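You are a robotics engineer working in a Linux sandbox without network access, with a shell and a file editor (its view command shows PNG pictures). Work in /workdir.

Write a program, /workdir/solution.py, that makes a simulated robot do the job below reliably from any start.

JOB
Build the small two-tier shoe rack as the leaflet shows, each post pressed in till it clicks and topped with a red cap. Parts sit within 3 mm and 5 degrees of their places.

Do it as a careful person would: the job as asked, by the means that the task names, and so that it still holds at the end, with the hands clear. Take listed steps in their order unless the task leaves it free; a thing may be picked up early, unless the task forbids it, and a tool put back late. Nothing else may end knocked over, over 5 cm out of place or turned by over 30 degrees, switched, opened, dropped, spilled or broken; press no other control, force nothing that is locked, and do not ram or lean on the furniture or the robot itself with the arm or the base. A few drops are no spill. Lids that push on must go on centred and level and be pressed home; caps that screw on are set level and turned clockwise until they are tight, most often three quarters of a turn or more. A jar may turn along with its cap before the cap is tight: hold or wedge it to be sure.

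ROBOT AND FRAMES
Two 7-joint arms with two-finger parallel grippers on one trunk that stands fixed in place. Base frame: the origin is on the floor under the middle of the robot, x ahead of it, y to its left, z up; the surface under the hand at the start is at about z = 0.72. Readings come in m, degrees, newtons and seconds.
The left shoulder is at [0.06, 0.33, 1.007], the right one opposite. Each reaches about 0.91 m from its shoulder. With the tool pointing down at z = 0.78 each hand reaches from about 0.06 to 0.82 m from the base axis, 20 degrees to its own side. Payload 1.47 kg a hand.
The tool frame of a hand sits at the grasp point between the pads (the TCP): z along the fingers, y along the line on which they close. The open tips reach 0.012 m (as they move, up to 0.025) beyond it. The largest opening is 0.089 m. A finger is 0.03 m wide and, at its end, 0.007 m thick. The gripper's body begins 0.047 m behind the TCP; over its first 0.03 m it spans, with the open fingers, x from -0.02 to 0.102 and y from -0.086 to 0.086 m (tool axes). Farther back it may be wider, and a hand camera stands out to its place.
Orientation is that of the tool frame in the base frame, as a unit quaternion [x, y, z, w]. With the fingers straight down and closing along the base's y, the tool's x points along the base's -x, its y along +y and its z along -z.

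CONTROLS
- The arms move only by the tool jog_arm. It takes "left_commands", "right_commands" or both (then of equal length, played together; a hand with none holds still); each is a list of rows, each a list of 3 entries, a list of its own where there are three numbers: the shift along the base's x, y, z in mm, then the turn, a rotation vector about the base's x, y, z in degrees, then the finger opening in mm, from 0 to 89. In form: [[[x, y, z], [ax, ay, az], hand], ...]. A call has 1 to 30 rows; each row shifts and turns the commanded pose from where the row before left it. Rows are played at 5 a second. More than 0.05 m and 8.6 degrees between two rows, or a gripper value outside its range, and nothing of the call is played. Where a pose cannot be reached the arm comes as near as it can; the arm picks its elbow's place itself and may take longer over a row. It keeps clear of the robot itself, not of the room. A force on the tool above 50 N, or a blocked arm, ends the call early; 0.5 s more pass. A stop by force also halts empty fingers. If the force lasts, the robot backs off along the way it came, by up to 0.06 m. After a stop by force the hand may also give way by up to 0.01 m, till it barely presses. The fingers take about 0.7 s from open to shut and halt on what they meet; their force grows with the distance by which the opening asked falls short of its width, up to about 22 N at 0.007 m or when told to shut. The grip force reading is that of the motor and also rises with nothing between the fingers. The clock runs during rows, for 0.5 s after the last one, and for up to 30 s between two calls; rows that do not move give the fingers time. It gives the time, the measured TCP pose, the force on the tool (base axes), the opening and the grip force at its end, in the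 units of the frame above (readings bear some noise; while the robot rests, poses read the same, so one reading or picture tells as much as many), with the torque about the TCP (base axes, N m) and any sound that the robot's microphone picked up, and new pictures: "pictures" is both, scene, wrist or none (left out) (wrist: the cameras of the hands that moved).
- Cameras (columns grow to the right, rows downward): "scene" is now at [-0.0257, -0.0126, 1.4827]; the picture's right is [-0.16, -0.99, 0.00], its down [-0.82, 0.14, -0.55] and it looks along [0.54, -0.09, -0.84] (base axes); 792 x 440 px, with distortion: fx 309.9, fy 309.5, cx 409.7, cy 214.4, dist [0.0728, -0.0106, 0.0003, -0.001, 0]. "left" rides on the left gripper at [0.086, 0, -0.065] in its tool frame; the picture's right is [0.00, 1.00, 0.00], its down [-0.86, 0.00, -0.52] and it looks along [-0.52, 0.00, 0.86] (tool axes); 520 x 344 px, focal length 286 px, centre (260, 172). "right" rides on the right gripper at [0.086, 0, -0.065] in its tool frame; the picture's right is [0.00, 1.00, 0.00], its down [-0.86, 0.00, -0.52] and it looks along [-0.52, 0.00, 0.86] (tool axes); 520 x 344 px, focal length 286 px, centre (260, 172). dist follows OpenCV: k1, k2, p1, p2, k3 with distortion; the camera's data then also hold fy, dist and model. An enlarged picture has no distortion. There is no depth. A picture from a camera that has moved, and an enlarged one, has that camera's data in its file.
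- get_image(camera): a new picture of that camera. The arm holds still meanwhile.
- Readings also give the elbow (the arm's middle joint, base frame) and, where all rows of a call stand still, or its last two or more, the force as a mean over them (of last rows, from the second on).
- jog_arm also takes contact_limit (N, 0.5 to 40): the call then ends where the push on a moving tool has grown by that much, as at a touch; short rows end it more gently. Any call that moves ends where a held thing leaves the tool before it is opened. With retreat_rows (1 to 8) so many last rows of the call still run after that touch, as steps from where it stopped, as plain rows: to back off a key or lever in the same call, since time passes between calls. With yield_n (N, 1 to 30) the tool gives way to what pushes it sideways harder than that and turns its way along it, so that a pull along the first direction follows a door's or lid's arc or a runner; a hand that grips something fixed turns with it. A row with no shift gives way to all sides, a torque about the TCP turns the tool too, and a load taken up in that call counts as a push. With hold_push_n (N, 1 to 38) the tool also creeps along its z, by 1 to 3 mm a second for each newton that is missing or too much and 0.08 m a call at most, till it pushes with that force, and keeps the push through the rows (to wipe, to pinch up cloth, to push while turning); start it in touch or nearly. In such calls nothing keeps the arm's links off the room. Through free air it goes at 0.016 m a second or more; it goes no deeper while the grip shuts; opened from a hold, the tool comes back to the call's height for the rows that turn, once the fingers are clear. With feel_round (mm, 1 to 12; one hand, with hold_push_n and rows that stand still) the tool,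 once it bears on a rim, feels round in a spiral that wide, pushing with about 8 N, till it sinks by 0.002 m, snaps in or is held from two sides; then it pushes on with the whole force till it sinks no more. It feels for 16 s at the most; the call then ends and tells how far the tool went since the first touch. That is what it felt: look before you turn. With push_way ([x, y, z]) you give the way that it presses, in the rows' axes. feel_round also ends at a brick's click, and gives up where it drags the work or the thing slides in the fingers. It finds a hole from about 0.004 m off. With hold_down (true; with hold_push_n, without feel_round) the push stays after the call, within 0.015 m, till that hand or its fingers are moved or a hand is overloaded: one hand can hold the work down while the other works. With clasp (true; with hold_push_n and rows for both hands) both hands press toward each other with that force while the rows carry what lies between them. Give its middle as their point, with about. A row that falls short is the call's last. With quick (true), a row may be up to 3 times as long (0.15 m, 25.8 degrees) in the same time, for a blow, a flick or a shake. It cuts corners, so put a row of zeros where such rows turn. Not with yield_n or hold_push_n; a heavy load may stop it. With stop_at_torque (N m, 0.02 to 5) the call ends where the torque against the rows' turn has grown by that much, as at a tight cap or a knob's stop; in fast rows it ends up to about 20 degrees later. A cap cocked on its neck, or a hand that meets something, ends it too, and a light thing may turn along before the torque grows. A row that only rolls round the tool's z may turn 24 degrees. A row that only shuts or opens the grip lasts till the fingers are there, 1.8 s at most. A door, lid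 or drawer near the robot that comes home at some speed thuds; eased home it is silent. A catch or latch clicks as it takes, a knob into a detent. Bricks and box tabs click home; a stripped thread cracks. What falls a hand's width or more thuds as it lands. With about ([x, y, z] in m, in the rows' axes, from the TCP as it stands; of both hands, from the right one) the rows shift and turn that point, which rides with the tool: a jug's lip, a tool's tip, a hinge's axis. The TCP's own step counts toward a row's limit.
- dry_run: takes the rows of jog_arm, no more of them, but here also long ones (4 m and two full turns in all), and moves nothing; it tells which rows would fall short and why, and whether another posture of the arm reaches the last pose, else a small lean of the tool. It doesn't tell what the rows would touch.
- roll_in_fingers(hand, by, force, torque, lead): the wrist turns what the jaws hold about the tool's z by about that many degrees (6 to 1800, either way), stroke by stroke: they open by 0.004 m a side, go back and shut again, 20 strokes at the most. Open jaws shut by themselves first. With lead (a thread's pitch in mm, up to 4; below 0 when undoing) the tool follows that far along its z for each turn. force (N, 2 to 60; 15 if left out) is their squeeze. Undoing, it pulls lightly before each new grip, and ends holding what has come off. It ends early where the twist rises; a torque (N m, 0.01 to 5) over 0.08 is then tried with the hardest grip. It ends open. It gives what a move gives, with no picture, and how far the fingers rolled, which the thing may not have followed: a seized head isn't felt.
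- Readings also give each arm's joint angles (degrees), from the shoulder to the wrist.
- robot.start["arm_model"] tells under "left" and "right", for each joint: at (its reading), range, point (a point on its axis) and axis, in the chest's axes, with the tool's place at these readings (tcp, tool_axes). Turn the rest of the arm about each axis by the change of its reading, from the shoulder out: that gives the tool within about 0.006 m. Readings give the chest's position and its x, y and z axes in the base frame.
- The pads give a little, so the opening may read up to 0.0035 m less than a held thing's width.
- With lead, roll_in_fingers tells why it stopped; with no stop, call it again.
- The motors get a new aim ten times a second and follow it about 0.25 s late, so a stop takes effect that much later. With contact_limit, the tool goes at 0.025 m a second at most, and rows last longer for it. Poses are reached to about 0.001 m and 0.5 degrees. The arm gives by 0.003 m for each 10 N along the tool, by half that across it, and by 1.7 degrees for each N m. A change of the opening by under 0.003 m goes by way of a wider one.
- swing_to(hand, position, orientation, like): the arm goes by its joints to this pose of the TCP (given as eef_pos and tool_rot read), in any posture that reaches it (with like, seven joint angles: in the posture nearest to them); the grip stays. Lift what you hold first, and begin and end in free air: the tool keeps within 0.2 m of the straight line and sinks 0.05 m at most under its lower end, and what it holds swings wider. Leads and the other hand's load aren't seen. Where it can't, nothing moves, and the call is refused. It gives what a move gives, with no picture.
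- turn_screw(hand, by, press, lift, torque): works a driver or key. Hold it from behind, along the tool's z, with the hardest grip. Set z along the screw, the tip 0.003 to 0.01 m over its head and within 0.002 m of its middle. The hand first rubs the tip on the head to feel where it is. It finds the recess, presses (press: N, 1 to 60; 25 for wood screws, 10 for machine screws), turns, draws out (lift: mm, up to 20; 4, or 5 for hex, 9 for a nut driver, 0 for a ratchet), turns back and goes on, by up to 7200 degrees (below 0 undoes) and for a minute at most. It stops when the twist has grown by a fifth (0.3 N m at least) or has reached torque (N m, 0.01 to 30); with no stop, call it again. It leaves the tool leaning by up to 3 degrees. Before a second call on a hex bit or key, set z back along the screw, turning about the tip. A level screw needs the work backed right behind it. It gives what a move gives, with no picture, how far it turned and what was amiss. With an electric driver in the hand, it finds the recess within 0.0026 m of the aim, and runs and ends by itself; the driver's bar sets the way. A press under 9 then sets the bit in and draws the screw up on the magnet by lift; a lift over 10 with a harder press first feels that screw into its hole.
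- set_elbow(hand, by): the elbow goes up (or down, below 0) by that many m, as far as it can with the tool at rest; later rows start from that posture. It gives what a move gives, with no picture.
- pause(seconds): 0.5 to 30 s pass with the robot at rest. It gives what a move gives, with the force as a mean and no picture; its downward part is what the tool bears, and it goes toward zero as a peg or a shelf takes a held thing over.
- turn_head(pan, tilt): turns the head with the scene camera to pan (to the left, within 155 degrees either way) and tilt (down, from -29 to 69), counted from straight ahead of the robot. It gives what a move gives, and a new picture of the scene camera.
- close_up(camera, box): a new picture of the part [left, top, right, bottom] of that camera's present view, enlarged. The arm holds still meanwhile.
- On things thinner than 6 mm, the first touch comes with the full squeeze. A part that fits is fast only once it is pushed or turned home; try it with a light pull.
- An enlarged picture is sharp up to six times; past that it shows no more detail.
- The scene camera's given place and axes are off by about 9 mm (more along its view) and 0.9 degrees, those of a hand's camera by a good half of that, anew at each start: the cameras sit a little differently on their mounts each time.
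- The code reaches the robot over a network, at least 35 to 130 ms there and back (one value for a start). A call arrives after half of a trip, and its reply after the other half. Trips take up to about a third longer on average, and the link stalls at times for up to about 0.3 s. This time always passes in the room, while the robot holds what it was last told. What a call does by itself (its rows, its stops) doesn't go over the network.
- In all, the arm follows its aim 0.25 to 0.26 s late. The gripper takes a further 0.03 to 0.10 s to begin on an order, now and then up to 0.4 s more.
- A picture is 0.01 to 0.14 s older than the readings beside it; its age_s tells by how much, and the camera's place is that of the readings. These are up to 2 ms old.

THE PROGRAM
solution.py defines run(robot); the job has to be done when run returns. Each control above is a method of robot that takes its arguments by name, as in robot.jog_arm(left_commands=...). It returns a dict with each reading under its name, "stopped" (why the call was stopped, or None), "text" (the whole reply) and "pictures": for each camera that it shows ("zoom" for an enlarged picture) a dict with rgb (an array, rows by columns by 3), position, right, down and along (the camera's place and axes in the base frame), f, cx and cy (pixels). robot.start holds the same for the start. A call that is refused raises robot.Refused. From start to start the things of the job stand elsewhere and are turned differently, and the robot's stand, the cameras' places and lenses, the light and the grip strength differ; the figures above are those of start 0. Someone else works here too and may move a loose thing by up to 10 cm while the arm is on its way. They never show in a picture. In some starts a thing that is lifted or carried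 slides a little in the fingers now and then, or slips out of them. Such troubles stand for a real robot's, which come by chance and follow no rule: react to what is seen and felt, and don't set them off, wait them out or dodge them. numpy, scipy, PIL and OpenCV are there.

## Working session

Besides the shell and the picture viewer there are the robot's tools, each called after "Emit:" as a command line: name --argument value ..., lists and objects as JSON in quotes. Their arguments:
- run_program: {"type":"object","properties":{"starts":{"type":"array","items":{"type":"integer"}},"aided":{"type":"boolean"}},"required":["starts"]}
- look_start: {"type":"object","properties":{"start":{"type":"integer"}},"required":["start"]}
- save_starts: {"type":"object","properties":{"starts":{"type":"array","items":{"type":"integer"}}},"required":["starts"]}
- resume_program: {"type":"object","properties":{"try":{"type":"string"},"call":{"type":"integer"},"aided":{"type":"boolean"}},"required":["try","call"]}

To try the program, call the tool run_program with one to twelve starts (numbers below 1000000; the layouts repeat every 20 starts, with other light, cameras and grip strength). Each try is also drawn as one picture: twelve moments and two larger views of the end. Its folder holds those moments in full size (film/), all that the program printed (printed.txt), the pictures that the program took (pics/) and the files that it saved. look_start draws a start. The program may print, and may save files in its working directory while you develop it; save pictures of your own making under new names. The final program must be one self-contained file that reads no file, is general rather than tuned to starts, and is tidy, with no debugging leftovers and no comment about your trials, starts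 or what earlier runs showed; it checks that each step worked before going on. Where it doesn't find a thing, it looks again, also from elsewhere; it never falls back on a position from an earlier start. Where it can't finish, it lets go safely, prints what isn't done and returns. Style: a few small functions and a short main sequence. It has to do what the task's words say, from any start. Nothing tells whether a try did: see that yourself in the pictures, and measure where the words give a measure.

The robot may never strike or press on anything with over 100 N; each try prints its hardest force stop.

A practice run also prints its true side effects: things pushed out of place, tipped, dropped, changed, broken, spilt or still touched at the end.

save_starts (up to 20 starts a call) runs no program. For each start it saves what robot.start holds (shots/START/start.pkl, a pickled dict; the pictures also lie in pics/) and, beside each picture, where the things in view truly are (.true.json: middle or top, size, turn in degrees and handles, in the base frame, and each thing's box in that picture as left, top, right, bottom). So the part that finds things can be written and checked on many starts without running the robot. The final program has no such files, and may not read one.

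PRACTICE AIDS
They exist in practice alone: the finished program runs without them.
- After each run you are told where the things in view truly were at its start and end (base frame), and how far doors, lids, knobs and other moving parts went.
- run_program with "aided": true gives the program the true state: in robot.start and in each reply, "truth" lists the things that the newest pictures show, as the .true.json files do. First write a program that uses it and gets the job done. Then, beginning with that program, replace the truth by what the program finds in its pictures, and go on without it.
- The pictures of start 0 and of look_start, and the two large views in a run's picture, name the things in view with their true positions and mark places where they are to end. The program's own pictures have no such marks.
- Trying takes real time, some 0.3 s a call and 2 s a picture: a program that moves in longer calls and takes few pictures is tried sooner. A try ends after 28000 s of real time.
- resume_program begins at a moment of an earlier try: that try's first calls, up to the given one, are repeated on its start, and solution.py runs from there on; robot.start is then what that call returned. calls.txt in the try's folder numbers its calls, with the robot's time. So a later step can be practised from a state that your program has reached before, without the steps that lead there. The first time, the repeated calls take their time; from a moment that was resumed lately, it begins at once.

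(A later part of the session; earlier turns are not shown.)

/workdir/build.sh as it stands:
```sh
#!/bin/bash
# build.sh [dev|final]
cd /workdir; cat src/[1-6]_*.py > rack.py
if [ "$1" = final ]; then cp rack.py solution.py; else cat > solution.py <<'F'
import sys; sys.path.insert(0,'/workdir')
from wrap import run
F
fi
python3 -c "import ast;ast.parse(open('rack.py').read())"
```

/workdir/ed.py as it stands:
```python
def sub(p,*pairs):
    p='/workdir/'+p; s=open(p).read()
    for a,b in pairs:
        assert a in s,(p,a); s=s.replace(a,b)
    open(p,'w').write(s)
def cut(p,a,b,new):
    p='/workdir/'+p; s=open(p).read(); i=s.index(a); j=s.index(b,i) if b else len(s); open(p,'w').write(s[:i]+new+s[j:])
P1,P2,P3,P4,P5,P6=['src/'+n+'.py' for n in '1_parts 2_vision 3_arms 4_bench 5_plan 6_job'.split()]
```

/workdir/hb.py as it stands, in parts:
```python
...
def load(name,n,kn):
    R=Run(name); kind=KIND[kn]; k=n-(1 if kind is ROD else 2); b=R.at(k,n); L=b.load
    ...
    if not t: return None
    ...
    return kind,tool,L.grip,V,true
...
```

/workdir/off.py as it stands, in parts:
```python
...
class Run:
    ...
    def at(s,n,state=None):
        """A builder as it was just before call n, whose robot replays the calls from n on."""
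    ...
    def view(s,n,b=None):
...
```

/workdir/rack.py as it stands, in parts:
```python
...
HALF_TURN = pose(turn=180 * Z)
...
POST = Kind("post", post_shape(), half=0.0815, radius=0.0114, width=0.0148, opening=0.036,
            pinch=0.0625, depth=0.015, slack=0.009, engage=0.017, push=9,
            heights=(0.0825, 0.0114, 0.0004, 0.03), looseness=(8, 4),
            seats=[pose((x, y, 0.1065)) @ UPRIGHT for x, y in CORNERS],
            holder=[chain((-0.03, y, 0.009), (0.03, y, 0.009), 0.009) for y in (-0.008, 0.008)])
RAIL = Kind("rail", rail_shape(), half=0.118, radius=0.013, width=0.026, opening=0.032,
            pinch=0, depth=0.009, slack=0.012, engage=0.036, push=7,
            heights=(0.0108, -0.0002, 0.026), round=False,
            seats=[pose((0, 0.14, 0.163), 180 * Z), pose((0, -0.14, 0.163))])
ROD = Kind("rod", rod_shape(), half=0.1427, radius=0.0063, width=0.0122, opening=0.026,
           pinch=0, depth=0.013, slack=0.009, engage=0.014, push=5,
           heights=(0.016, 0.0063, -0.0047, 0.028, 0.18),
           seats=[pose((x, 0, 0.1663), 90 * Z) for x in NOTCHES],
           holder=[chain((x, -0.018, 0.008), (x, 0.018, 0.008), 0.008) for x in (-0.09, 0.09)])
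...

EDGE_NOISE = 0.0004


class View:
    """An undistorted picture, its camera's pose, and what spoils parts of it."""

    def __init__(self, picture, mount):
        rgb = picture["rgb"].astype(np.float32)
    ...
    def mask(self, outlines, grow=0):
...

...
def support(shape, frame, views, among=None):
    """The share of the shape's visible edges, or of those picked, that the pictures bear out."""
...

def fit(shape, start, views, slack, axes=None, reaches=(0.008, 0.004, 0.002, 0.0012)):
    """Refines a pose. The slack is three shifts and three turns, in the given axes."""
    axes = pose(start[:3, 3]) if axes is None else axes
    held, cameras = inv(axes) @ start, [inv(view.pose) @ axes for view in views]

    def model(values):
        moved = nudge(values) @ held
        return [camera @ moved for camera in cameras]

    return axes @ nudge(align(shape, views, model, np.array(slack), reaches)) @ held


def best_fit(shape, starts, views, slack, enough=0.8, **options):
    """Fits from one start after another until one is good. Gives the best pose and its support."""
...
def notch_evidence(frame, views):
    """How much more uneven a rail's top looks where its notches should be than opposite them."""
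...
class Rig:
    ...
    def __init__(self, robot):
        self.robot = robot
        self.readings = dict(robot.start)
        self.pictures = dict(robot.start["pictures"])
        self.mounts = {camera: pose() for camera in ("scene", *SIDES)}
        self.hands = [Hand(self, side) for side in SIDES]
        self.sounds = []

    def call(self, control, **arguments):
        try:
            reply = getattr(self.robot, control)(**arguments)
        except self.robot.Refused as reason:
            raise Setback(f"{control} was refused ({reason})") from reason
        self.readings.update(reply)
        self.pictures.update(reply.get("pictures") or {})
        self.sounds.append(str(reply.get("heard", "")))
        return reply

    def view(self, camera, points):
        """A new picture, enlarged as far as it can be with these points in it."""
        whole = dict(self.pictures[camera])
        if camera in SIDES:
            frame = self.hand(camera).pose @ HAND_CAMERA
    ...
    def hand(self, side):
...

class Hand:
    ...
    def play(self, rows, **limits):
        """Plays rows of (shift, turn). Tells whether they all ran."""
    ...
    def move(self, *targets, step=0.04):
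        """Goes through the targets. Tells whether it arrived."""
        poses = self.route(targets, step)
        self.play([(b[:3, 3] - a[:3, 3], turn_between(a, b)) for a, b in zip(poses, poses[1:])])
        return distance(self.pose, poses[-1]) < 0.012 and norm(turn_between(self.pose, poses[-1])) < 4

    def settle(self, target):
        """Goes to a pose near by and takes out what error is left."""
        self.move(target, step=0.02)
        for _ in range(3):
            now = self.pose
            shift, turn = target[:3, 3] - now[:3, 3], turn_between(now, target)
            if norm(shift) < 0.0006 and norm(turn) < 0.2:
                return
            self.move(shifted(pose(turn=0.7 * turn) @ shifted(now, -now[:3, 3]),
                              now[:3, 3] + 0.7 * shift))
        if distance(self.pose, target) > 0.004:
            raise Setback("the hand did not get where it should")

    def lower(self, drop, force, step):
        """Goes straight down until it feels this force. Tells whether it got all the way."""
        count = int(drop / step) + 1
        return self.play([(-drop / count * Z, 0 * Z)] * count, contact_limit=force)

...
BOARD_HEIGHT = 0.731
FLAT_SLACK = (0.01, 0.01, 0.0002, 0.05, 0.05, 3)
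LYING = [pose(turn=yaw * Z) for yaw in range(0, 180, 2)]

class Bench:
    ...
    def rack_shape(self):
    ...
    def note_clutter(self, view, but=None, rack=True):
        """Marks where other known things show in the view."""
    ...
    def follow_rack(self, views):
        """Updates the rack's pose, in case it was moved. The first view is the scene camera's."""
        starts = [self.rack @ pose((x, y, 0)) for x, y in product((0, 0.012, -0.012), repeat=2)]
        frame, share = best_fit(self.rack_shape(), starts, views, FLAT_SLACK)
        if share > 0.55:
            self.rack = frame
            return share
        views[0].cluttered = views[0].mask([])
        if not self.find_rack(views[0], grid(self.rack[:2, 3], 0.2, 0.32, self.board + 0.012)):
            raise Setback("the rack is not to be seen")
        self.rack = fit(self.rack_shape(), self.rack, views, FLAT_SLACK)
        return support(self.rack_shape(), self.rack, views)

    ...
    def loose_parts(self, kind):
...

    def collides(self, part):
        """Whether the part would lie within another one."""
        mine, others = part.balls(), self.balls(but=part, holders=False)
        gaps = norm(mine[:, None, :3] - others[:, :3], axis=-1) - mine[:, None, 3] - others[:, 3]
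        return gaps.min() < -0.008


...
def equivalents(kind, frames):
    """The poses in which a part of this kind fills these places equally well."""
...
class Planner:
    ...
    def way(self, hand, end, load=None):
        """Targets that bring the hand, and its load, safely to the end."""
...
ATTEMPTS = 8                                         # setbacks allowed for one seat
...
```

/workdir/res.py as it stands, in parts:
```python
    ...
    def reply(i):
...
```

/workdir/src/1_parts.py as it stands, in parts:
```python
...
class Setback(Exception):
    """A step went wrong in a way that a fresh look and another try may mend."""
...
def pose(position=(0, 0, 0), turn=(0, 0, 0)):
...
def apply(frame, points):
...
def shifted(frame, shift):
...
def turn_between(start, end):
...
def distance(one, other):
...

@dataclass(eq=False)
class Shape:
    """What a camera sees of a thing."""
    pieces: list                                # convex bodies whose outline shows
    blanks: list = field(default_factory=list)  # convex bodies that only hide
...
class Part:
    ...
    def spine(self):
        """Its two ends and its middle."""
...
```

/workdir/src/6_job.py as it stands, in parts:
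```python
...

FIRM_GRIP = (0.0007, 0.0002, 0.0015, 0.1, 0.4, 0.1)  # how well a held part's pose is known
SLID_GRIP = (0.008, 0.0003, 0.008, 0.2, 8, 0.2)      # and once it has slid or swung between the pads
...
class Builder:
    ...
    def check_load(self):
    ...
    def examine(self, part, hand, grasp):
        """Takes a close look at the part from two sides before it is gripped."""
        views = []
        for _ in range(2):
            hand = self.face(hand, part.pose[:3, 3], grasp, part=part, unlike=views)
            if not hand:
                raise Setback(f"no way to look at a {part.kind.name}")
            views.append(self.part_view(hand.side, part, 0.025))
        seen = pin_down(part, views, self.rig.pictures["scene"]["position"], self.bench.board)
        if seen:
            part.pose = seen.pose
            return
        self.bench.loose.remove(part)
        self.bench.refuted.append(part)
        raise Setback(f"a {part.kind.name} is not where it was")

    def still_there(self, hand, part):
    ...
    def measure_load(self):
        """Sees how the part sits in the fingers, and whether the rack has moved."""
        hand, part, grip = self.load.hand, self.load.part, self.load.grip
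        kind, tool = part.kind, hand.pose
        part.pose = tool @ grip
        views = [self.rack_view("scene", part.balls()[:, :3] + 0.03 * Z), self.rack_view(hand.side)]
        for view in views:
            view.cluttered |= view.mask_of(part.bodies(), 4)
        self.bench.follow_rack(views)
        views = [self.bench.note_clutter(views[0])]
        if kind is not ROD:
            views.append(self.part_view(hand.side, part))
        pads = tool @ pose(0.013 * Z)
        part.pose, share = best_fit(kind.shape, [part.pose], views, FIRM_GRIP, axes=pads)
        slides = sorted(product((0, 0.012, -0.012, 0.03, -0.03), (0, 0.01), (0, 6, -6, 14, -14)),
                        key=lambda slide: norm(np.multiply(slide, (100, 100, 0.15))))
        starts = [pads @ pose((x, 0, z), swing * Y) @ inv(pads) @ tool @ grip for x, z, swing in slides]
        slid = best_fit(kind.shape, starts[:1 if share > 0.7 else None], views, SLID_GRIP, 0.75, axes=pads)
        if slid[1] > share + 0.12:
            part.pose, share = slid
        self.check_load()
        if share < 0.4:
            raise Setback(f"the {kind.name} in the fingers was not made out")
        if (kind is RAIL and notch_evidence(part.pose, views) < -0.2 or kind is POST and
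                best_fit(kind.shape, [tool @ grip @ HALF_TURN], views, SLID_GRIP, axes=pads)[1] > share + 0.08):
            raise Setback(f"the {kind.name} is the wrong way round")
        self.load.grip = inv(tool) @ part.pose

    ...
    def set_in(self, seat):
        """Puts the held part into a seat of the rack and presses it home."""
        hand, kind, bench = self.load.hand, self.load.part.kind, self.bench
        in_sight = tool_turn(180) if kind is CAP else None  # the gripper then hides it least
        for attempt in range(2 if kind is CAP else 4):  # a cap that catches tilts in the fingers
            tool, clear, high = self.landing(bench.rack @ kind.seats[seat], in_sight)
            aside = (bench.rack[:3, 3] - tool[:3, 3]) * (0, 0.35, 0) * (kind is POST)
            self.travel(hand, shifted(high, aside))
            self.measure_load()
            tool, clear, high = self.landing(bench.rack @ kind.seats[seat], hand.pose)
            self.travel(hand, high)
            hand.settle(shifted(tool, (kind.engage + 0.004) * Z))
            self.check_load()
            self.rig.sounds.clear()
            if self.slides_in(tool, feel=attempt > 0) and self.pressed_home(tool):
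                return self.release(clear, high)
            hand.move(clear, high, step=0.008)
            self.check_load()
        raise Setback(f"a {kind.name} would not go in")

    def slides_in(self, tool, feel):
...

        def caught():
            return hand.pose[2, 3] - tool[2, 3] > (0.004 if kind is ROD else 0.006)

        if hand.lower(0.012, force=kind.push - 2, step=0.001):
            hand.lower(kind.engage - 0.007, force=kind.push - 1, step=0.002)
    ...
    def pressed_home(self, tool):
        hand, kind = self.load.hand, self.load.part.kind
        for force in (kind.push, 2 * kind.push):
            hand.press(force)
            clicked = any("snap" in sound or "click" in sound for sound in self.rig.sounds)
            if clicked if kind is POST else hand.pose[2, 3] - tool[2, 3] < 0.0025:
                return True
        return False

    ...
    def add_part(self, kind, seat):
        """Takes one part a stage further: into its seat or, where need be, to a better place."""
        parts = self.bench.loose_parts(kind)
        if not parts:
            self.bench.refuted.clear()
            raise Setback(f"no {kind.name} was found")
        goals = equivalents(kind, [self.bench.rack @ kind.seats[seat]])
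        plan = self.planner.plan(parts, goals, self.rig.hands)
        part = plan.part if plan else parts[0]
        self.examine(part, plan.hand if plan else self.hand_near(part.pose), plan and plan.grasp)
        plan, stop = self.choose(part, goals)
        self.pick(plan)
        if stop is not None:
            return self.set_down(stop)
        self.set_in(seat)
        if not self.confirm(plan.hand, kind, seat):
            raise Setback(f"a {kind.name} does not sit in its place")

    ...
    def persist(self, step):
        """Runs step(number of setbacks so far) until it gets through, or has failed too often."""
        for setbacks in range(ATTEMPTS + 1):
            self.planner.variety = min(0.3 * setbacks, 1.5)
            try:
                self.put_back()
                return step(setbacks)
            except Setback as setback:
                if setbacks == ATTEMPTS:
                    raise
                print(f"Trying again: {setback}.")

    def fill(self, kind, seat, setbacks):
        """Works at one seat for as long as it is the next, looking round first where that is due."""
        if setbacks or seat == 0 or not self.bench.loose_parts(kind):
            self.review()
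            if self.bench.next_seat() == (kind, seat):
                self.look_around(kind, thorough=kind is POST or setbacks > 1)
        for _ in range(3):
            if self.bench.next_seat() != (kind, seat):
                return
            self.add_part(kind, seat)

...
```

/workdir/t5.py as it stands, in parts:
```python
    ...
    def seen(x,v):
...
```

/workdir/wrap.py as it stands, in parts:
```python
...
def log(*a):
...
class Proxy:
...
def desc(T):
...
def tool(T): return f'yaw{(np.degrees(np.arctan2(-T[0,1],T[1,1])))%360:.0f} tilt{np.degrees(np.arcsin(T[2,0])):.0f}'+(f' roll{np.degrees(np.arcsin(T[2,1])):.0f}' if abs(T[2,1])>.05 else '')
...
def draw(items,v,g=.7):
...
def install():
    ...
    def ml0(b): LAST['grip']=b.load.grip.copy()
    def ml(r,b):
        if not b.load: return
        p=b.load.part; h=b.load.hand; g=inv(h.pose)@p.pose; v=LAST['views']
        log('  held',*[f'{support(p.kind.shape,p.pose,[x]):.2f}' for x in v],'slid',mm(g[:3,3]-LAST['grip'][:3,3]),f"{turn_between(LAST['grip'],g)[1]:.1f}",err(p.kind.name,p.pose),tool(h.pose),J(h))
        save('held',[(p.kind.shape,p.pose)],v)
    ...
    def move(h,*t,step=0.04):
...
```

```bash
cd /workdir && ./lg.sh 023_start64 140 200 60; ./lg.sh 023_start68 165 190 40; cat ed.py; cat off.py; cat cl.py
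```

```text
== runs/023_start64
144 241 picked last 0.97 0.015
148 244 held 0.74 0.82 slid [2.3,0.2,-3.0] 1.1 err[2.2,-0.5,7.2] yaw165 tilt0
154 255 touch 913.7 8
160 266 short right [-2.3,-1.2,-7.1] 0.8 J[28,22,-1,89,1,71,41]
163 268 SETBACK the rack is not to be seen
163 268 held 0.01 0.00 slid [0.0,-0.0,0.0] 0.0 err[-9.2,5.4,6.7] t10 yaw150 tilt-1
165 276 short right [14.5,0.1,23.2] 3.0 J[14,-5,-6,130,-2,53,-67]
166 277 ! jog_arm stops so far: 1,the hardest at 50 N | stopped in row 1 (right hand): the force on the tool passed its limit at 50 N (the readings ar
166 277 short right [10.8,-1.0,13.9] 1.8 J[13,-5,-6,130,-2,53,-66]
167 277 ! jog_arm stops so far: 1,the hardest at 50 N
167 277 short right [10.4,-0.4,13.0] 2.1 J[13,-5,-6,130,-2,53,-67]
168 278 ! jog_arm stops so far: 1,the hardest at 50 N
168 278 short right [9.0,0.6,13.5] 2.2 J[14,-5,-6,130,-2,52,-66]
168 278 SETBACK the hand did not get where it should
169 279 ! jog_arm stops so far: 1,the hardest at 50 N
169 279 short right [-3.0,1.0,-10.3] 0.4 J[14,-9,-6,128,-1,61,-67]
170 280 ! jog_arm stops so far: 2,the hardest at 52 N | stopped in row 3 (right hand): the force on the tool passed its limit at 52 N (the readings ar
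170 280 short right [11.2,2.3,25.6] 2.5 J[13,-6,-6,130,-1,54,-67]
171 281 ! jog_arm stops so far: 2,the hardest at 52 N
171 281 short right [9.1,0.4,10.2] 1.5 J[13,-5,-6,130,-1,53,-67]
172 282 ! jog_arm stops so far: 2,the hardest at 52 N
172 282 short right [8.2,1.1,11.0] 1.9 J[13,-5,-6,130,-1,53,-67]
173 283 ! jog_arm stops so far: 3,the hardest at 52 N | stopped in row 1 (right hand): the force on the tool passed its limit at 52 N (the readings ar
173 283 short right [9.4,1.1,13.1] 1.6 J[13,-5,-6,130,-1,53,-67]
173 283 SETBACK the hand did not get where it should
174 284 ! jog_arm stops so far: 3,the hardest at 52 N
175 285 ! jog_arm stops so far: 3,the hardest at 52 N
176 286 ! jog_arm stops so far: 3,the hardest at 52 N
176 286 short right [6.1,-0.7,19.3] 0.2 J[13,-5,-6,128,0,56,-68]
177 287 ! jog_arm stops so far: 3,the hardest at 52 N
177 287 short right [4.3,-0.9,13.2] 0.6 J[13,-5,-6,129,0,56,-68]
178 288 ! jog_arm stops so far: 4,the hardest at 60 N | stopped in row 1 (right hand): the force on the tool passed its limit at 60 N (the readings ar
178 288 short right [5.8,-0.7,13.5] 0.2 J[13,-5,-5,128,0,56,-68]
179 288 ! jog_arm stops so far: 4,the hardest at 60 N
179 288 short right [4.9,-0.7,13.2] 0.5 J[13,-5,-5,129,0,56,-68]
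179 288 SETBACK the hand did not get where it should
180 289 ! jog_arm stops so far: 4,the hardest at 60 N
180 289 short right [-5.4,0.0,-15.8] 0.2 J[13,-9,-5,128,-1,60,-67]
180 289 SETBACK the arm was stopped on its way
181 290 ! jog_arm stops so far: 4,the hardest at 60 N
182 291 ! jog_arm stops so far: 4,the hardest at 60 N
183 292 ! jog_arm stops so far: 5,the hardest at 60 N | stopped in row 3 (right hand): the force on the tool passed its limit at 50 N (the readings ar
183 292 short right [0.1,0.0,19.6] 0.2 J[13,-6,-5,130,0,57,-67]
184 293 ! jog_arm stops so far: 5,the hardest at 60 N
184 293 short right [3.0,-0.1,13.4] 0.2 J[12,-5,-5,129,0,57,-68]
185 294 ! jog_arm stops so far: 5,the hardest at 60 N
185 294 short right [3.8,-0.7,13.2] 0.3 J[12,-5,-5,129,0,56,-68]
186 295 ! jog_arm stops so far: 6,the hardest at 61 N | stopped in row 1 (right hand): the force on the tool passed its limit at 61 N (the readings ar
186 295 short right [5.2,-0.8,13.7] 0.2 J[12,-5,-5,129,0,56,-68]
186 295 SETBACK the hand did not get where it should
187 296 ! jog_arm stops so far: 6,the hardest at 61 N
188 297 ! jog_arm stops so far: 6,the hardest at 61 N
188 297 short right [4.3,-0.5,19.2] 0.4 J[12,-5,-5,129,0,56,-67]
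189 298 ! jog_arm stops so far: 6,the hardest at 61 N
189 298 short right [4.9,-0.5,13.1] 0.3 J[12,-5,-5,129,0,56,-68]
190 298 ! jog_arm stops so far: 7,the hardest at 62 N | stopped in row 1 (right hand): the force on the tool passed its limit at 62 N (the readings ar
190 298 short right [5.8,-0.4,13.7] 0.3 J[12,-4,-5,128,0,57,-68]
191 299 ! jog_arm stops so far: 7,the hardest at 62 N
191 299 short right [5.1,-1.4,13.2] 0.4 J[12,-5,-5,129,0,56,-68]
191 299 SETBACK the hand did not get where it should
== runs/023_start68
166 310 follow 0.63 err[0.2,0.2,0.1]
167 310 held 0.75 0.96 slid [-1.4,0.1,8.2] -4.3 err[0.2,0.6,-0.9] t4 yaw270 tilt-47
178 327 short left [-0.2,-1.9,-4.6] 0.5 J[-87,-58,86,106,99,95,77]
181 329 SETBACK the rack is not to be seen
182 335 short left [-0.4,2.0,3.9] 0.3 J[-99,-32,32,127,16,81,-13]
184 338 review po0.05
188 345 PICK post 3 right 1.06 [303,100,742] az92.9 el-0 yaw93 tilt-0 via [240,-139,742] az90.0 el0 look 0.97 err[0.5,0.6,-0.5] t90
def sub(p,*pairs):
    p='/workdir/'+p; s=open(p).read()
    for a,b in pairs:
        assert a in s,(p,a); s=s.replace(a,b)
    open(p,'w').write(s)
def cut(p,a,b,new):
    p='/workdir/'+p; s=open(p).read(); i=s.index(a); j=s.index(b,i) if b else len(s); open(p,'w').write(s[:i]+new+s[j:])
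P1,P2,P3,P4,P5,P6=['src/'+n+'.py' for n in '1_parts 2_vision 3_arms 4_bench 5_plan 6_job'.split()]
"""Offline replay helpers."""
import pickle,sys,time,wrap,rack
from wrap import *
wrap.OUT=sys.stdout; wrap.DIR='/tmp'; install()
class Run:
    def __init__(s,name):
        s.d='/workdir/runs/'+name; s.C=pickle.load(open(s.d+'/calls.pkl','rb'))
    def reply(s,n):
        r=dict(s.C[n][2]); r['pictures']={k:dict(v,rgb=cv2.imread(f'{s.d}/v/{n:03d}_{k}.jpg')[...,::-1].copy()) for k,v in (r.get('pictures') or {}).items()}
        return r
    def at(s,n,state=None):
        """A builder as it was just before call n, whose robot replays the calls from n on."""
        class Rb:
            start=s.reply(0); Refused=RuntimeError; k=n
            def __getattr__(r,name):
                def f(**a):
                    while s.C[r.k][0]!=name: r.k+=1
                    r.k+=1; wrap.N[0]=r.k-1; return s.reply(r.k-1)
                return f
        b=Builder(Rb())
        for i in range(1,n):
            b.rig.readings.update(s.C[i][2])
            if s.C[i][0]=='turn_head': b.rig.pictures.update(s.reply(i)['pictures'])
            if 'truth' in s.C[i][2] and s.C[i][2].get('pictures'): TRUTH['t']=s.C[i][2]['truth']
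        restore(b,s.C[state or n][3]); return b
    def view(s,n,b=None):
        b=b or s.at(n); b.rig.robot.k=n; return b.rig.view(s.C[n][1]['camera'],[(0.5,0,.7),(.4,.1,.7)])
import pickle,sys,numpy as np
np.set_printoptions(legacy="1.25",suppress=True)
C=pickle.load(open(f'/workdir/runs/{sys.argv[1]}/calls.pkl','rb'))
for n in range(int(sys.argv[2]),int(sys.argv[3])+1):
    c=C[n]; r=c[2]
    if c[0]!='jog_arm': continue
    s=[k for k in c[1] if 'commands' in k][0].split('_')[0]
    a=[(len(v),np.round(np.sum([x[0] for x in v],0),1).tolist()) if 'commands' in k else v for k,v in c[1].items() if k!='push_way']
    print(n,str([a,np.round(np.array(r[s+'_eef_pos'])*1000,1).tolist(),r.get(s+'_contact_force'),r.get(s+'_ft_torque'),r[s+'_opening'],r.get('heard') or '']).replace(' ','')[1:-1])
```

```bash
cd /workdir && python3 cl.py 023_start68 168 180; ls runs/023_start68/v | sed -n 1,200p | tr '\n' ' ' | cut -c1-1500; python3 cl.py 023_start64 149 166
```

```text
168 [(2,[1.7,-42.5,-8.3])],[525.4,-54.8,986.0],[0.0,-0.2,-0.3],[0.0,0.01,-0.02],0.0148,''
169 [(3,[-0.8,0.7,-50.2])],[525.1,-52.7,935.5],[0.5,-0.4,-0.9],[0.03,0.04,-0.03],0.0148,''
170 [(1,[-0.3,-1.0,0.2])],[525.3,-53.6,936.5],[-0.5,-0.7,0.2],[0.0,-0.01,0.03],0.0148,''
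171 [(1,[-0.5,-0.4,-0.5])],[524.2,-53.7,936.7],[-0.3,-0.5,0.4],[0.01,0.0,-0.06],0.0148,''
172 [(1,[0.3,-0.3,-0.6])],[524.6,-54.4,936.1],[-0.3,1.1,-0.2],[0.02,-0.01,0.0],0.0148,''
173 [(13,[0.0,0.0,-12.0]),7],[524.2,-54.1,924.1],[1.2,0.7,0.9],[0.14,-0.19,0.05],0.0148,''
174 [(6,[0.0,0.0,-10.0]),8],[524.9,-54.0,914.8],[-0.1,-0.1,1.5],[0.02,-0.08,0.0],0.0148,''
175 [(6,[0.0,0.0,0.0]),9],[525.1,-54.1,913.6],[-4.2,0.9,7.3],[0.01,0.07,0.04],0.0148,'snap'
176 [(1,[0.0,0.0,1.6])],[525.0,-54.1,913.6],[-1.6,1.6,6.6],[0.01,0.05,-0.01],0.0148,''
177 [(2,[0.0,0.0,0.0])],[524.9,-54.3,913.7],[-0.5,0.0,0.0],[-0.02,0.0,0.0],0.0357,''
178 [(5,[-0.3,0.2,73.0])],[524.4,-56.0,982.1],[0.2,0.0,0.7],[-0.03,-0.02,0.02],0.0357,''
179 [(6,[0.1,55.8,7.3])],[524.7,1.4,989.6],[0.4,-0.5,-0.1],[-0.01,0.01,0.02],0.0883,''
000_left.jpg 000_right.jpg 000_scene.jpg 005_scene.jpg 006_zoom.jpg 007_zoom.jpg 008_zoom.jpg 011_zoom.jpg 013_zoom.jpg 015_zoom.jpg 017_zoom.jpg 019_zoom.jpg 023_zoom.jpg 025_zoom.jpg 027_zoom.jpg 029_zoom.jpg 031_zoom.jpg 035_zoom.jpg 036_zoom.jpg 037_zoom.jpg 038_zoom.jpg 040_zoom.jpg 043_zoom.jpg 051_zoom.jpg 057_zoom.jpg 058_zoom.jpg 059_zoom.jpg 071_zoom.jpg 072_zoom.jpg 076_zoom.jpg 078_zoom.jpg 085_zoom.jpg 093_zoom.jpg 094_zoom.jpg 095_zoom.jpg 097_zoom.jpg 099_zoom.jpg 105_zoom.jpg 113_zoom.jpg 114_zoom.jpg 115_zoom.jpg 117_zoom.jpg 119_zoom.jpg 124_zoom.jpg 130_zoom.jpg 131_zoom.jpg 132_zoom.jpg 145_zoom.jpg 146_zoom.jpg 149_zoom.jpg 151_zoom.jpg 158_zoom.jpg 165_zoom.jpg 166_zoom.jpg 167_zoom.jpg 180_zoom.jpg 181_zoom.jpg 184_zoom.jpg 186_zoom.jpg 188_zoom.jpg 193_zoom.jpg 210_zoom.jpg 212_zoom.jpg 219_zoom.jpg 225_zoom.jpg 226_zoom.jpg 227_zoom.jpg 240_zoom.jpg 241_zoom.jpg 243_zoom.jpg 244_zoom.jpg 245_zoom.jpg 247_zoom.jpg 249_zoom.jpg 254_zoom.jpg 260_zoom.jpg 261_zoom.jpg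 262_zoom.jpg 274_zoom.jpg 275_zoom.jpg 278_zoom.jpg 280_zoom.jpg 287_zoom.jpg 295_zoom.jpg 296_zoom.jpg 297_zoom.jpg 299_zoom.jpg 301_zoom.jpg 309_zoom.jpg 316_zoom.jpg 317_zoom.jpg 318_zoom.jpg 320_zoom.jpg 322_zoom.jpg 328_zoom.jpg 334_zoom.jpg 335_zoom.jpg 336_zoom.jpg 349_zoom.jpg 350_zoom.jpg 352_zoom.jpg 353_zoom.jpg 354_zoom.jpg 356_zoom.jpg 358_zoom.jpg 363_zoom.jpg 369_zoom.jpg 370_zoom.jpg 384_zoom.jpg 385_zoom.jpg 397_zoom.jpg 398_zoom.jpg 411_zoom.jpg 412_zoom.jpg 425_zoom.jpg 42
149 [(2,[-0.2,-47.8,1.6])],[575.0,-70.0,970.4],[-0.1,0.5,0.0],[-0.07,0.02,0.03],0.015,''
150 [(3,[0.1,-0.6,-43.4])],[574.8,-70.4,928.7],[1.5,-1.2,1.8],[0.03,-0.15,-0.01],0.015,''
151 [(1,[0.2,-0.1,-1.2])],[575.4,-70.2,927.7],[1.4,0.1,3.1],[-0.03,-0.18,0.02],0.015,''
152 [(1,[-0.2,-0.3,-0.5])],[575.1,-71.0,927.3],[0.4,0.5,-0.8],[0.07,-0.09,-0.02],0.015,''
153 [(13,[0.0,0.0,-12.0]),7],[575.7,-70.7,916.2],[-0.8,-0.4,-0.6],[0.02,-0.02,0.02],0.015,''
154 [(6,[0.0,0.0,-10.0]),8],[575.7,-70.3,913.7],[0.6,-0.1,0.4],[0.04,-0.03,-0.02],0.015,'snap'
155 [(6,[0.0,0.0,0.0]),9],[575.7,-70.2,913.7],[-1.7,-2.3,9.1],[-0.06,0.12,0.0],0.015,''
156 [(6,[-0.7,-0.9,0.0]),9],[575.6,-70.4,913.6],[-1.5,0.4,10.4],[-0.07,0.14,-0.05],0.015,''
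157 [(6,[0.0,0.0,0.0]),9],[575.6,-70.4,913.6],[-1.0,0.3,7.1],[-0.04,0.11,-0.06],0.015,''
158 [(6,[-0.4,0.1,0.0]),9],[575.2,-70.5,913.6],[0.8,0.6,7.9],[-0.03,0.02,-0.08],0.015,''
159 [(6,[0.0,0.0,0.0]),9],[575.2,-70.5,913.6],[1.9,1.3,8.1],[-0.02,0.01,-0.01],0.015,''
160 [(8,[-0.1,-0.1,56.5])],[572.8,-71.8,963.0],[0.1,0.2,-3.3],[-0.26,-0.06,0.07],0.015,''
161 [(2,[2.3,50.1,7.1])],[575.6,-22.5,970.0],[0.6,-2.1,-0.9],[-0.18,0.01,0.09],0.015,''
164 [(14,[-95.0,-253.3,0.1])],[480.8,-273.6,970.5],[0.1,1.9,-3.1],[-0.3,-0.59,-0.31],0.015,''
165 [(4,[-0.2,-2.2,-63.4])],[495.1,-275.7,930.3],[20.7,0.5,23.0],[-0.14,-0.43,0.16],0.0148,''
166 [(1,[-10.2,-0.1,-16.2])],[495.7,-276.8,928.0],[3.5,0.0,-0.4],[-0.04,0.14,-0.03],0.0148,''
```

```bash
cd /workdir && cat mont.py; python3 mont.py m.jpg 2 700 0.7 runs/023_start68/v/180_zoom.jpg runs/023_start68/v/181_zoom.jpg
```

```text
import sys,cv2,numpy as np
# usage: mont.py out cols width gamma files...
out,cols,w,g=sys.argv[1],int(sys.argv[2]),int(sys.argv[3]),float(sys.argv[4])
ims=[]
for f in sys.argv[5:]:
    im=cv2.imread(f); h=int(im.shape[0]*w/im.shape[1]); im=cv2.resize(im,(w,h),interpolation=cv2.INTER_AREA if w<im.shape[1] else cv2.INTER_CUBIC)
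    im=(255*(im/255.)**g).astype(np.uint8)
    cv2.putText(im,'/'.join(f.split('/')[-3:])[-34:-4],(2,11),0,0.4,(255,255,0),1); ims.append(im)
H=max(i.shape[0] for i in ims); ims=[np.pad(i,((0,H-i.shape[0]),(0,0),(0,0))) for i in ims]
while len(ims)%cols: ims.append(ims[0]*0)
cv2.imwrite(out,np.vstack([np.hstack(ims[i:i+cols]) for i in range(0,len(ims),cols)]))
```

View /workdir/m.jpg

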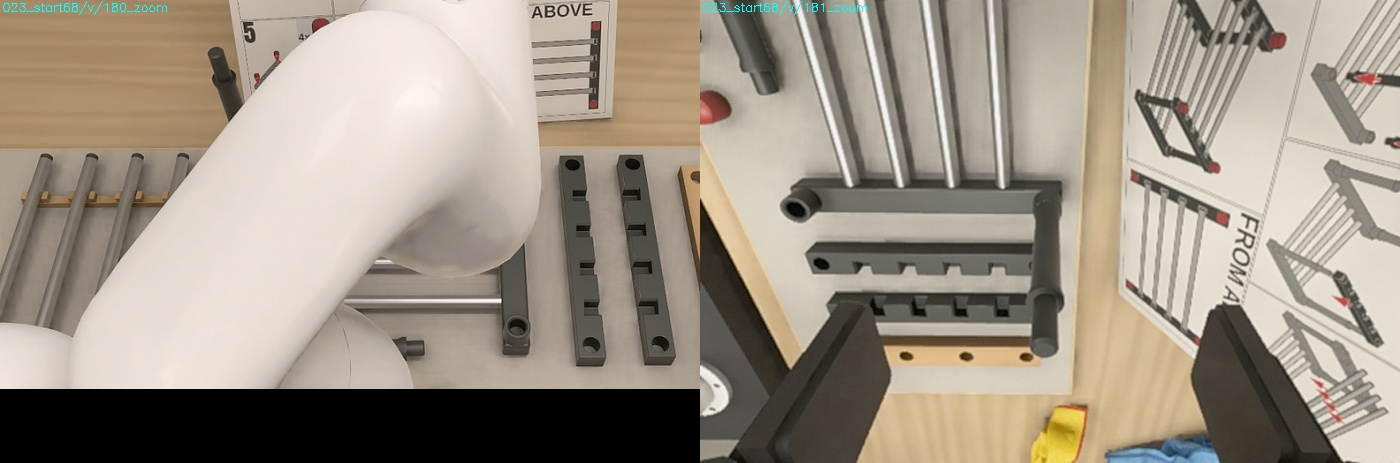

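```bash
cd /workdir && cat > t18.py <<'F'
from off import *
R=Run('023_start68'); b=R.at(180,181)
V=[b.bench.note_clutter(R.view(i,b),rack=False) for i in (180,181)]
be=b.bench
print(be.built,[(p.kind.name,desc(p.pose)) for p in be.loose])
print([support(be.rack_shape(),be.rack,[v]) for v in V], support(be.rack_shape(),be.rack,V))
for k,v in enumerate(V): cv2.imwrite(f'/tmp/a{k}.jpg',draw([(be.rack_shape(),be.rack)],v))
for t in R.C[181][2]['truth']+R.C[180][2]['truth']:
    if 'post' in t['name'] or 'tier' in t['name']: print(t['name'],t['centre'],t['tilt'])
print(desc(be.rack))
F
python3 t18.py; python3 mont.py m.png 2 700 1 /tmp/a0.jpg /tmp/a1.jpg
```

```text
[(post, 0), (post, 1), (post, 2)] [('rail', '[410, -203, 741] az-0.1 el-0'), ('rail', '[410, -138, 741] az179.9 el0'), ('cap', '[297, -317, 742] el90'), ('cap', '[252, 63, 742] el90'), ('cap', '[251, 8, 742] el90'), ('cap', '[227, 156, 742] el90'), ('rod', '[390, 438, 747] az-0.1 el0'), ('rod', '[390, 288, 747] az-0.0 el0'), ('rod', '[390, 338, 747] az-0.1 el0'), ('rod', '[390, 388, 747] az-0.1 el0'), ('post', '[302, 101, 742] az93.0 el0')]
[0.19417475, 0.9804878] 0.5077821
round post [0.302, 0.099, 0.743] 90
round post [0.525, 0.21, 0.838] 0
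round post [0.525, -0.07, 0.838] 0
round post [0.315, 0.211, 0.838] 0
lower tier [0.42, 0.07, 0.752] 0
round post [0.302, 0.099, 0.743] 90
round post [0.525, 0.21, 0.838] 0
round post [0.525, -0.07, 0.838] 0
round post [0.315, 0.211, 0.838] 0
lower tier [0.42, 0.07, 0.752] 0
[420, 71, 731] az-0.3 el0
```

```bash
cd /workdir && python3 - <<'F'
import pickle,glob,collections,re
c=collections.Counter(); h=collections.Counter()
for f in sorted(glob.glob('runs/0[12]*/calls.pkl'))[-45:]:
    try: C=pickle.load(open(f,'rb'))
    except Exception as e: continue
    for x in C:
        s=x[2].get('stopped')
        if s: c[(x[0],'contact_limit' in x[1],'hold_push_n' in x[1],re.sub(r'[-\d.]+','#',str(s))[:170])]+=1
        if x[2].get('heard'): h[str(x[2]['heard'])]+=1
for k,v in c.most_common(): print(v,k)
print(h)
F
python3 res.py 2>/dev/null | tail -5; cat res.py
```

```text
113 ('jog_arm', True, False, "stopped in row # (left hand): the force on the tool changed by as much as was asked; the commanded pose now lies on the row's line, as far along as the tool got")
71 ('jog_arm', True, False, "stopped in row # (right hand): the force on the tool changed by as much as was asked; the commanded pose now lies on the row's line, as far along as the tool got")
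12 ('jog_arm', False, False, 'stopped in row # (right hand): the force on the tool passed its limit at # N (the readings are from after the stop); the commanded pose is now the measured one')
6 ('jog_arm', False, False, 'stopped in row # (right hand): the held thing left the tool; the commanded pose is now the measured one')
4 ('jog_arm', False, False, 'stopped in row # (left hand): the held thing left the tool; the commanded pose is now the measured one')
Counter({'snap': 165, 'thud': 33, 'thud, thud, thud': 1})
"""Resume helper: resumed(robot,'011_start9',293,fn) runs fn(builder) from just after that call."""
import sys,pickle,wrap,rack,cv2
from wrap import *
def resumed(robot,name,n,fn,state_n=None):
    d='/workdir/runs/'+name; C=pickle.load(open(d+'/calls.pkl','rb'))
    def reply(i):
        r=dict(C[i][2]); r['pictures']={k:dict(v,rgb=cv2.imread(f'{d}/v/{i:03d}_{k}.jpg')[...,::-1].copy()) for k,v in (r.get('pictures') or {}).items()}
        return r
    def main(p):
        now=p.start; p.start=reply(0); b=Builder(p); wrap.N[0]=n
        for i in range(1,n+1):
            b.rig.readings.update(C[i][2])
            if C[i][0]=='turn_head': b.rig.pictures.update(reply(i)['pictures'])
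        b.rig.readings.update({k:v for k,v in now.items() if k!='pictures'})
        restore(b,C[state_n or n+1][3]); wrap.CALLS[:]=C[:n+1]
        fn(b)
    wrap.run(robot,main)
```

```bash
cd /workdir && grep -n "rail\|rod" runs/023_start68/log.txt | grep PICK | cut -c1-170; ./lg.sh 023_start68 296 440 70 | grep -v short | cut -c1-140
```

```text
48:249  455 PICK rail 0 left 0.86 [410, -139, 742] az179.9 el0 yaw180 tilt-0  look 0.88 err[1.0, 0.7, -0.3] y-90
55:280  500 PICK rail 1 right 0.56 [410, -204, 742] az-0.0 el-0 yaw180 tilt-0  look 0.87 err[0.1, 0.9, -0.4] y90
64:301  535 PICK rail 1 left 0.73 [405, -132, 741] az176.2 el-0 yaw176 tilt-0  look 0.89 err[-0.2, 0.1, -0.5] y-94 t180
72:322  574 PICK rail 1 right 0.90 [405, -131, 741] az176.2 el-0 yaw356 tilt-0  look 0.89 err[-0.0, 0.6, -0.5] y-94 t180
79:358  629 PICK rod 0 left 0.69 [390, 337, 747] az-0.1 el-0 yaw180 tilt-0  look 0.85 err[-0.4, 1.1, -0.3] y0
99:444  761 PICK rod 1 left 1.07 [390, 387, 747] az-0.1 el0 yaw180 tilt-0  look 0.84 err[-0.3, 1.2, -0.0] y0
107:492  828 PICK rod 2 left 1.12 [390, 437, 747] az-0.1 el0 yaw180 tilt-0  look 0.85 err[-0.2, 0.2, -0.1] y0
119:552  910 PICK rod 3 left 1.29 [390, 287, 747] az-0.0 el0 yaw180 tilt-0 roll20  look 0.87 err[-0.4, 0.1, -0.4] y0
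== runs/023_start68
296 525 survey scene +rail[405,-131]-4 missing [0,0,0,0]
296 525 true [-15.4,-203.5,11.3]y-94t180
301 535 PICK rail 1 left 0.73 [405,-132,741] az176.2 el-0 yaw176 tilt-0 look 0.89 err[-0.2,0.1,-0.5] y-94 t180
313 557 ! jog_arm stopped in row 1 (left hand): the held thing left the tool; the commanded pose is now the measured one
313 557 SETBACK a rail is not in the fingers
316 564 review ra0.00
317 564 survey scene +rail[405,-131]-4 missing [0,0,0,0]
322 574 PICK rail 1 right 0.90 [405,-131,741] az176.2 el-0 yaw356 tilt-0 look 0.89 err[-0.0,0.6,-0.5] y-94 t180
332 591 picked last 0.99 0.026
336 597 held 0.95 0.72 slid [0.6,-0.4,1.1] 0.1 err[0.5,0.7,-1.7] y89 t180 yaw179 tilt-0
350 616 set True [0.5,-0.2,-1.1] F[-0.6,-0.9,6.7] conf 0.76 err[0.2,0.6,-0.3] y90 t180 rack [0.1,0.6]
352 621 review ro0.04 ro0.00 ro0.04 ro0.04
358 629 PICK rod 0 left 0.69 [390,337,747] az-0.1 el-0 yaw180 tilt-0 look 0.85 err[-0.4,1.1,-0.3] y0
367 644 picked last 0.96 0.0123
370 648 held 0.96 slid [-0.1,-0.1,0.0] -0.0 err[0.5,-0.4,-1.1] y-90 yaw90 tilt0
376 657 touch 915.9 3
385 669 held 0.90 slid [0.1,0.0,3.5] 1.0 err[0.2,0.3,-4.1] y-90 yaw90 tilt0
392 679 touch 914.8 4
394 682 pressed False [1.9,-1.0,2.8] F[-1.3,0.6,8.4]
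398 685 held 0.98 slid [-0.3,-0.2,-4.0] 2.6 err[-0.3,0.8,-1.2] y-90 yaw90 tilt-1
403 693 touch 914.3 4
412 706 held 0.88 slid [0.8,0.0,3.9] 0.9 err[0.0,0.3,-5.0] y-90 yaw90 tilt-4
419 716 touch 913.7 4
426 722 set True [0.3,-1.1,2.3] F[1.0,0.0,3.5] conf 0.50 err[-0.3,1.8,-7.6] y-90 rack [0.4,3.1]
429 727 set conf 0.43 err[-0.1,1.4,-7.6] y-90 rack [0.7,2.6]
432 734 set conf 0.43 err[-0.2,1.8,-7.9] y-90 rack [0.6,3.0]
432 734 SETBACK a rod does not sit in its place
439 749 set conf 0.65 err[-0.5,1.5,-7.9] y-90 rack [0.2,2.8]
439 749 review ro0.53 ro0.04 ro0.00 ro0.04
```

```bash
cd /workdir && cat > t19.py <<'F'
import os; os.environ['OMP_NUM_THREADS']=os.environ['OPENBLAS_NUM_THREADS']='1'
from off import *
import glob,re,multiprocessing as mp
wrap.OUT=open('/dev/null','w'); cv2.setNumThreads(1)
def job(f):
    name=f.split('/')[1]; R=Run(name); out=[]
    for l in open(f):
        if 'PICK rail' in l:
            n=int(l.split()[0]); ks=[i for i in range(n,n-8,-1) if R.C[i][0]=='close_up'][:2]
            b=R.at(n+1,n+1); P=min(b.bench.loose_parts(RAIL),key=lambda p:norm(p.pose[:3,3]*1000-eval(re.search(r'(\[[^]]*\])',l).group(1))))
            V=[]
            for k in ks:
                c=R.at(k,n+1); V.append(R.view(k,c))
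            out.append(('look',name,n,'t180' in l,round(float(notch_evidence(P.pose,V)),2),[round(float(notch_evidence(P.pose,[v])),2) for v in V]))
    return out
if __name__=='__main__':
    F=[f for f in sorted(glob.glob('runs/0[12]*/log.txt')) if f[5:8]>='016' and f[5:8] not in('022','018','019','020')]
    with mp.Pool() as P: out=sum(P.map(job,F,1),[])
    out.sort(key=lambda o:o[4]); print(len(out))
    for o in out[:14]: print(o)
    print(np.percentile([o[4] for o in out],[10,50,90]))
F
time python3 t19.py
```

```text
64
('look', '023_start69', 278, False, -1.04, [-0.96, -1.15])
('look', '023_start68', 301, True, 0.0, [0.0, 0.0])
('look', '023_start68', 322, True, 0.0, [0.0, 0.0])
('look', '023_start69', 181, False, 0.74, [0.74, 0.68])
('look', '023_start61', 214, False, 0.78, [0.7, 0.88])
('look', '023_start69', 223, False, 0.79, [0.85, 0.73])
('look', '021_start49', 249, False, 0.8, [0.58, 0.92])
('look', '021_start49', 225, False, 0.84, [0.9, 0.84])
('look', '016_start19', 178, False, 0.87, [0.67, 1.07])
('look', '023_start63', 233, False, 0.87, [1.07, 0.7])
('look', '023_start66', 291, False, 0.89, [1.14, 0.7])
('look', '016_start11', 214, False, 0.92, [0.93, 0.91])
('look', '023_start61', 232, False, 0.92, [0.82, 0.97])
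('look', '023_start69', 331, False, 0.92, [0.74, 1.01])
[0.812 1.325 1.477]
real	0m8.667s
user	0m12.379s
sys	0m0.727s
```

```bash
cd /workdir && rm -rf src_023 && cp -r src src_023 && python3 - <<'F'
from ed import *
# arms: a stopped move has not arrived; count overloads
sub(P3,
('''        self.sounds = []

''','''        self.sounds = []
        self.overloads = 0

'''),
('''        self.sounds.append(str(reply.get("heard", "")))
        return reply
''','''        self.sounds.append(str(reply.get("heard", "")))
        self.overloads += "passed its limit" in str(reply.get("stopped"))
        return reply

    def clicked(self):
        return any("snap" in sound or "click" in sound for sound in self.sounds)
'''),
('''        self.play([(b[:3, 3] - a[:3, 3], turn_between(a, b)) for a, b in zip(poses, poses[1:])])
        return distance(self.pose, poses[-1]) < 0.012 and norm(turn_between(self.pose, poses[-1])) < 4
''','''        rows = [(b[:3, 3] - a[:3, 3], turn_between(a, b)) for a, b in zip(poses, poses[1:])]
        return (self.play(rows) and distance(self.pose, poses[-1]) < 0.012
                and norm(turn_between(self.pose, poses[-1])) < 4)
'''))
cut(P3,'    def settle(self, target):','    def lower(self','''    def settle(self, target):
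        """Goes to a pose near by and takes out what error is left."""
        overloads, aim = self.rig.overloads, target
        for _ in range(4):
            self.move(aim, step=0.02)
            if self.rig.overloads > overloads:
                raise Setback("the hand met something")
            now = self.pose
            shift, turn = target[:3, 3] - now[:3, 3], turn_between(now, target)
            if norm(shift) < 0.0006 and norm(turn) < 0.2:
                return
            aim = shifted(pose(turn=0.7 * turn) @ shifted(now, -now[:3, 3]), now[:3, 3] + 0.7 * shift)
        if distance(self.pose, target) > 0.004:
            raise Setback("the hand did not get where it should")

''')
# vision: part in the fingers
s=open('/workdir/'+P2).read()
s+='''

def held_pose(kind, tool, grip, views):
    """A held part's pose and its support. A fit in which it has slid or swung must be clearly better."""
    pads, best = tool @ pose(0.013 * Z), (tool @ grip, -1)
    slides = product((0, 0.006, -0.006, 0.013, -0.013), (0, 0.005, 0.011), (0,))
    swings = product((0, 0.012, -0.012, 0.03, -0.03), (0, 0.01), (0, 6, -6, 14, -14))
    for slack, handicap, slips, reaches in ((FIRM_GRIP, 0, [(0, 0, 0)], REACHES[1:]),
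                                            (SLID_GRIP, 0.05, slides, REACHES[1:]),
                                            (SWUNG_GRIP, 0.11, swings, REACHES)):
        if best[1] <= 0.95 - handicap:
            slips = sorted(slips, key=lambda slip: norm(np.multiply(slip, (100, 100, 0.15))))
            starts = [pads @ pose((x, 0, z), swing * Y) @ inv(pads) @ tool @ grip for x, z, swing in slips]
            frame, share = best_fit(kind.shape, starts, views, slack, 0.95, axes=pads, reaches=reaches)
            best = max(best, (frame, share - handicap), key=lambda found: found[1])
    return best
'''
open('/workdir/'+P2,'w').write(s)
sub(P2,('''EDGE_NOISE = 0.0004
''','''EDGE_NOISE = 0.0004
REACHES = (0.008, 0.004, 0.002, 0.0012)              # how far edges are sought, round by round
FLAT_SLACK = (0.01, 0.01, 0.0002, 0.05, 0.05, 3)     # how well a resting thing's pose is known,
FIRM_GRIP = (0.0007, 0.0002, 0.0015, 0.1, 0.4, 0.1)  # a held one's,
SLID_GRIP = (0.008, 0.0003, 0.008, 0.2, 0.4, 0.2)    # once it has slid between the pads,
SWUNG_GRIP = (0.008, 0.0003, 0.008, 0.2, 8, 0.2)     # and once it has also swung
'''),('axes=None, reaches=(0.008, 0.004, 0.002, 0.0012)):','axes=None, reaches=REACHES):'))
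sub(P4,('FLAT_SLACK = (0.01, 0.01, 0.0002, 0.05, 0.05, 3)\n',''))
cut(P6,'FIRM_GRIP = ','\n\n@dataclass\nclass Load','''ATTEMPTS = 12  # setbacks allowed for one seat
OVERLOADS = 4  # stops by force allowed in all
''')
cut(P6,'        pads = tool @ pose(0.013 * Z)\n        part.pose, share','        self.load.grip = inv(tool) @ part.pose','''        part.pose, share = held_pose(kind, tool, grip, views)
        self.check_load()
        if share < 0.35:
            raise Setback(f"the {kind.name} in the fingers was not made out")
        was_lying = not Part(kind, self.load.place).stands
        if (kind is RAIL and notch_evidence(part.pose, views) < -0.2 or kind is POST and was_lying
                and held_pose(kind, tool, grip @ HALF_TURN, views)[1] > share + 0.08):
            raise Setback(f"the {kind.name} is the wrong way round")
''')
sub(P6,('''        def caught():
            return hand.pose[2, 3] - tool[2, 3] > (0.004 if kind is ROD else 0.006)
''','''        def caught():
            short = hand.pose[2, 3] - tool[2, 3] > (0.004 if kind is ROD else 0.006)
            return short and not self.rig.clicked()
'''),
('''            clicked = any("snap" in sound or "click" in sound for sound in self.rig.sounds)
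            if clicked if kind is POST else hand.pose[2, 3] - tool[2, 3] < 0.0025:
''','''            if self.rig.clicked() or kind is not POST and hand.pose[2, 3] - tool[2, 3] < 0.0025:
'''),
('''            hand.settle(shifted(tool, (kind.engage + 0.004) * Z))
            self.check_load()
            self.rig.sounds.clear()
''','''            self.rig.sounds.clear()
            hand.settle(shifted(tool, (kind.engage + 0.004) * Z))
            self.check_load()
'''),
('''                if setbacks == ATTEMPTS:
''','''                if setbacks == ATTEMPTS or self.rig.overloads > OVERLOADS:
'''),
('thorough=kind is POST or setbacks > 1','thorough=kind is POST or setbacks > 0'),
('''        if seen:
            part.pose = seen.pose
            return
        self.bench.loose.remove(part)
        self.bench.refuted.append(part)
        raise Setback(f"a {part.kind.name} is not where it was")
''','''        if seen and (part.kind is not RAIL or notch_evidence(seen.pose, views) > 0.3):
            part.pose = seen.pose
            return
        self.bench.loose.remove(part)
        self.bench.refuted.append(part)
        raise Setback("a rail shows no notches" if seen else f"a {part.kind.name} is not where it was")
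'''),
('''        goals = equivalents(kind, [self.bench.rack @ kind.seats[seat]])
        plan = self.planner.plan(parts''','''        parts = [part for part in parts if self.bench.on_rack(part)] or parts
        goals = equivalents(kind, [self.bench.rack @ kind.seats[seat]])
        plan = self.planner.plan(parts'''))
sub(P4,('''    def collides(self, part):''','''    def on_rack(self, part):
        """Whether some of a loose part lies on or in the rack, where it is in the way."""
        return (abs(apply(inv(self.rack), part.spine())[:, :2]) < (0.11, 0.15)).all(1).any()

    def collides(self, part):'''))
cut(P4,'        starts = [self.rack @ pose((x, y, 0)) for x, y in product((0, 0.012','        views[0].cluttered = views[0].mask([])','''        starts = [self.rack @ pose((x, y, 0)) for x, y in product((0, 0.012, -0.012), repeat=2)]
        for trusted, least in ((views, 0.55), (views[-1:], 0.8)):  # an arm may block the scene camera
            frame, share = best_fit(self.rack_shape(), starts, trusted, FLAT_SLACK)
            if share > least:
                self.rack = frame
                return support(self.rack_shape(), frame, views)
''')
F
sed -i "s/def ml(r,b):/def ml(r,b):/" wrap.py; ./build.sh dev; sed -i 's/^def old.*/def old(kind,tool,grip,views):/' hb.py; time python3 hb.py 10 held_pose
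```

```text
post held_pose none: xy0.6 bad 0/11 0.1s | down: xy0.6 bad 0/11 0.2s | side: xy0.6 bad 0/11 0.3s | swing: xy0.6 bad 2/11 0.4s
rail held_pose none: xy1.1 bad 0/11 0.1s | down: xy1.0 bad 0/11 0.2s | side: xy1.2 bad 0/11 0.6s | swing: xy0.6 bad 1/11 0.7s
rod held_pose none: xy0.6 bad 0/10 0.0s | down: xy0.9 bad 1/10 0.1s | side: xy0.7 bad 0/10 0.0s | swing: xy0.6 bad 0/10 0.2s
cap held_pose none: xy0.5 bad 0/10 0.0s | down: xy0.5 bad 0/10 0.1s | side: xy0.5 bad 0/10 0.1s
real	0m23.157s
user	0m43.837s
sys	0m0.504s
```

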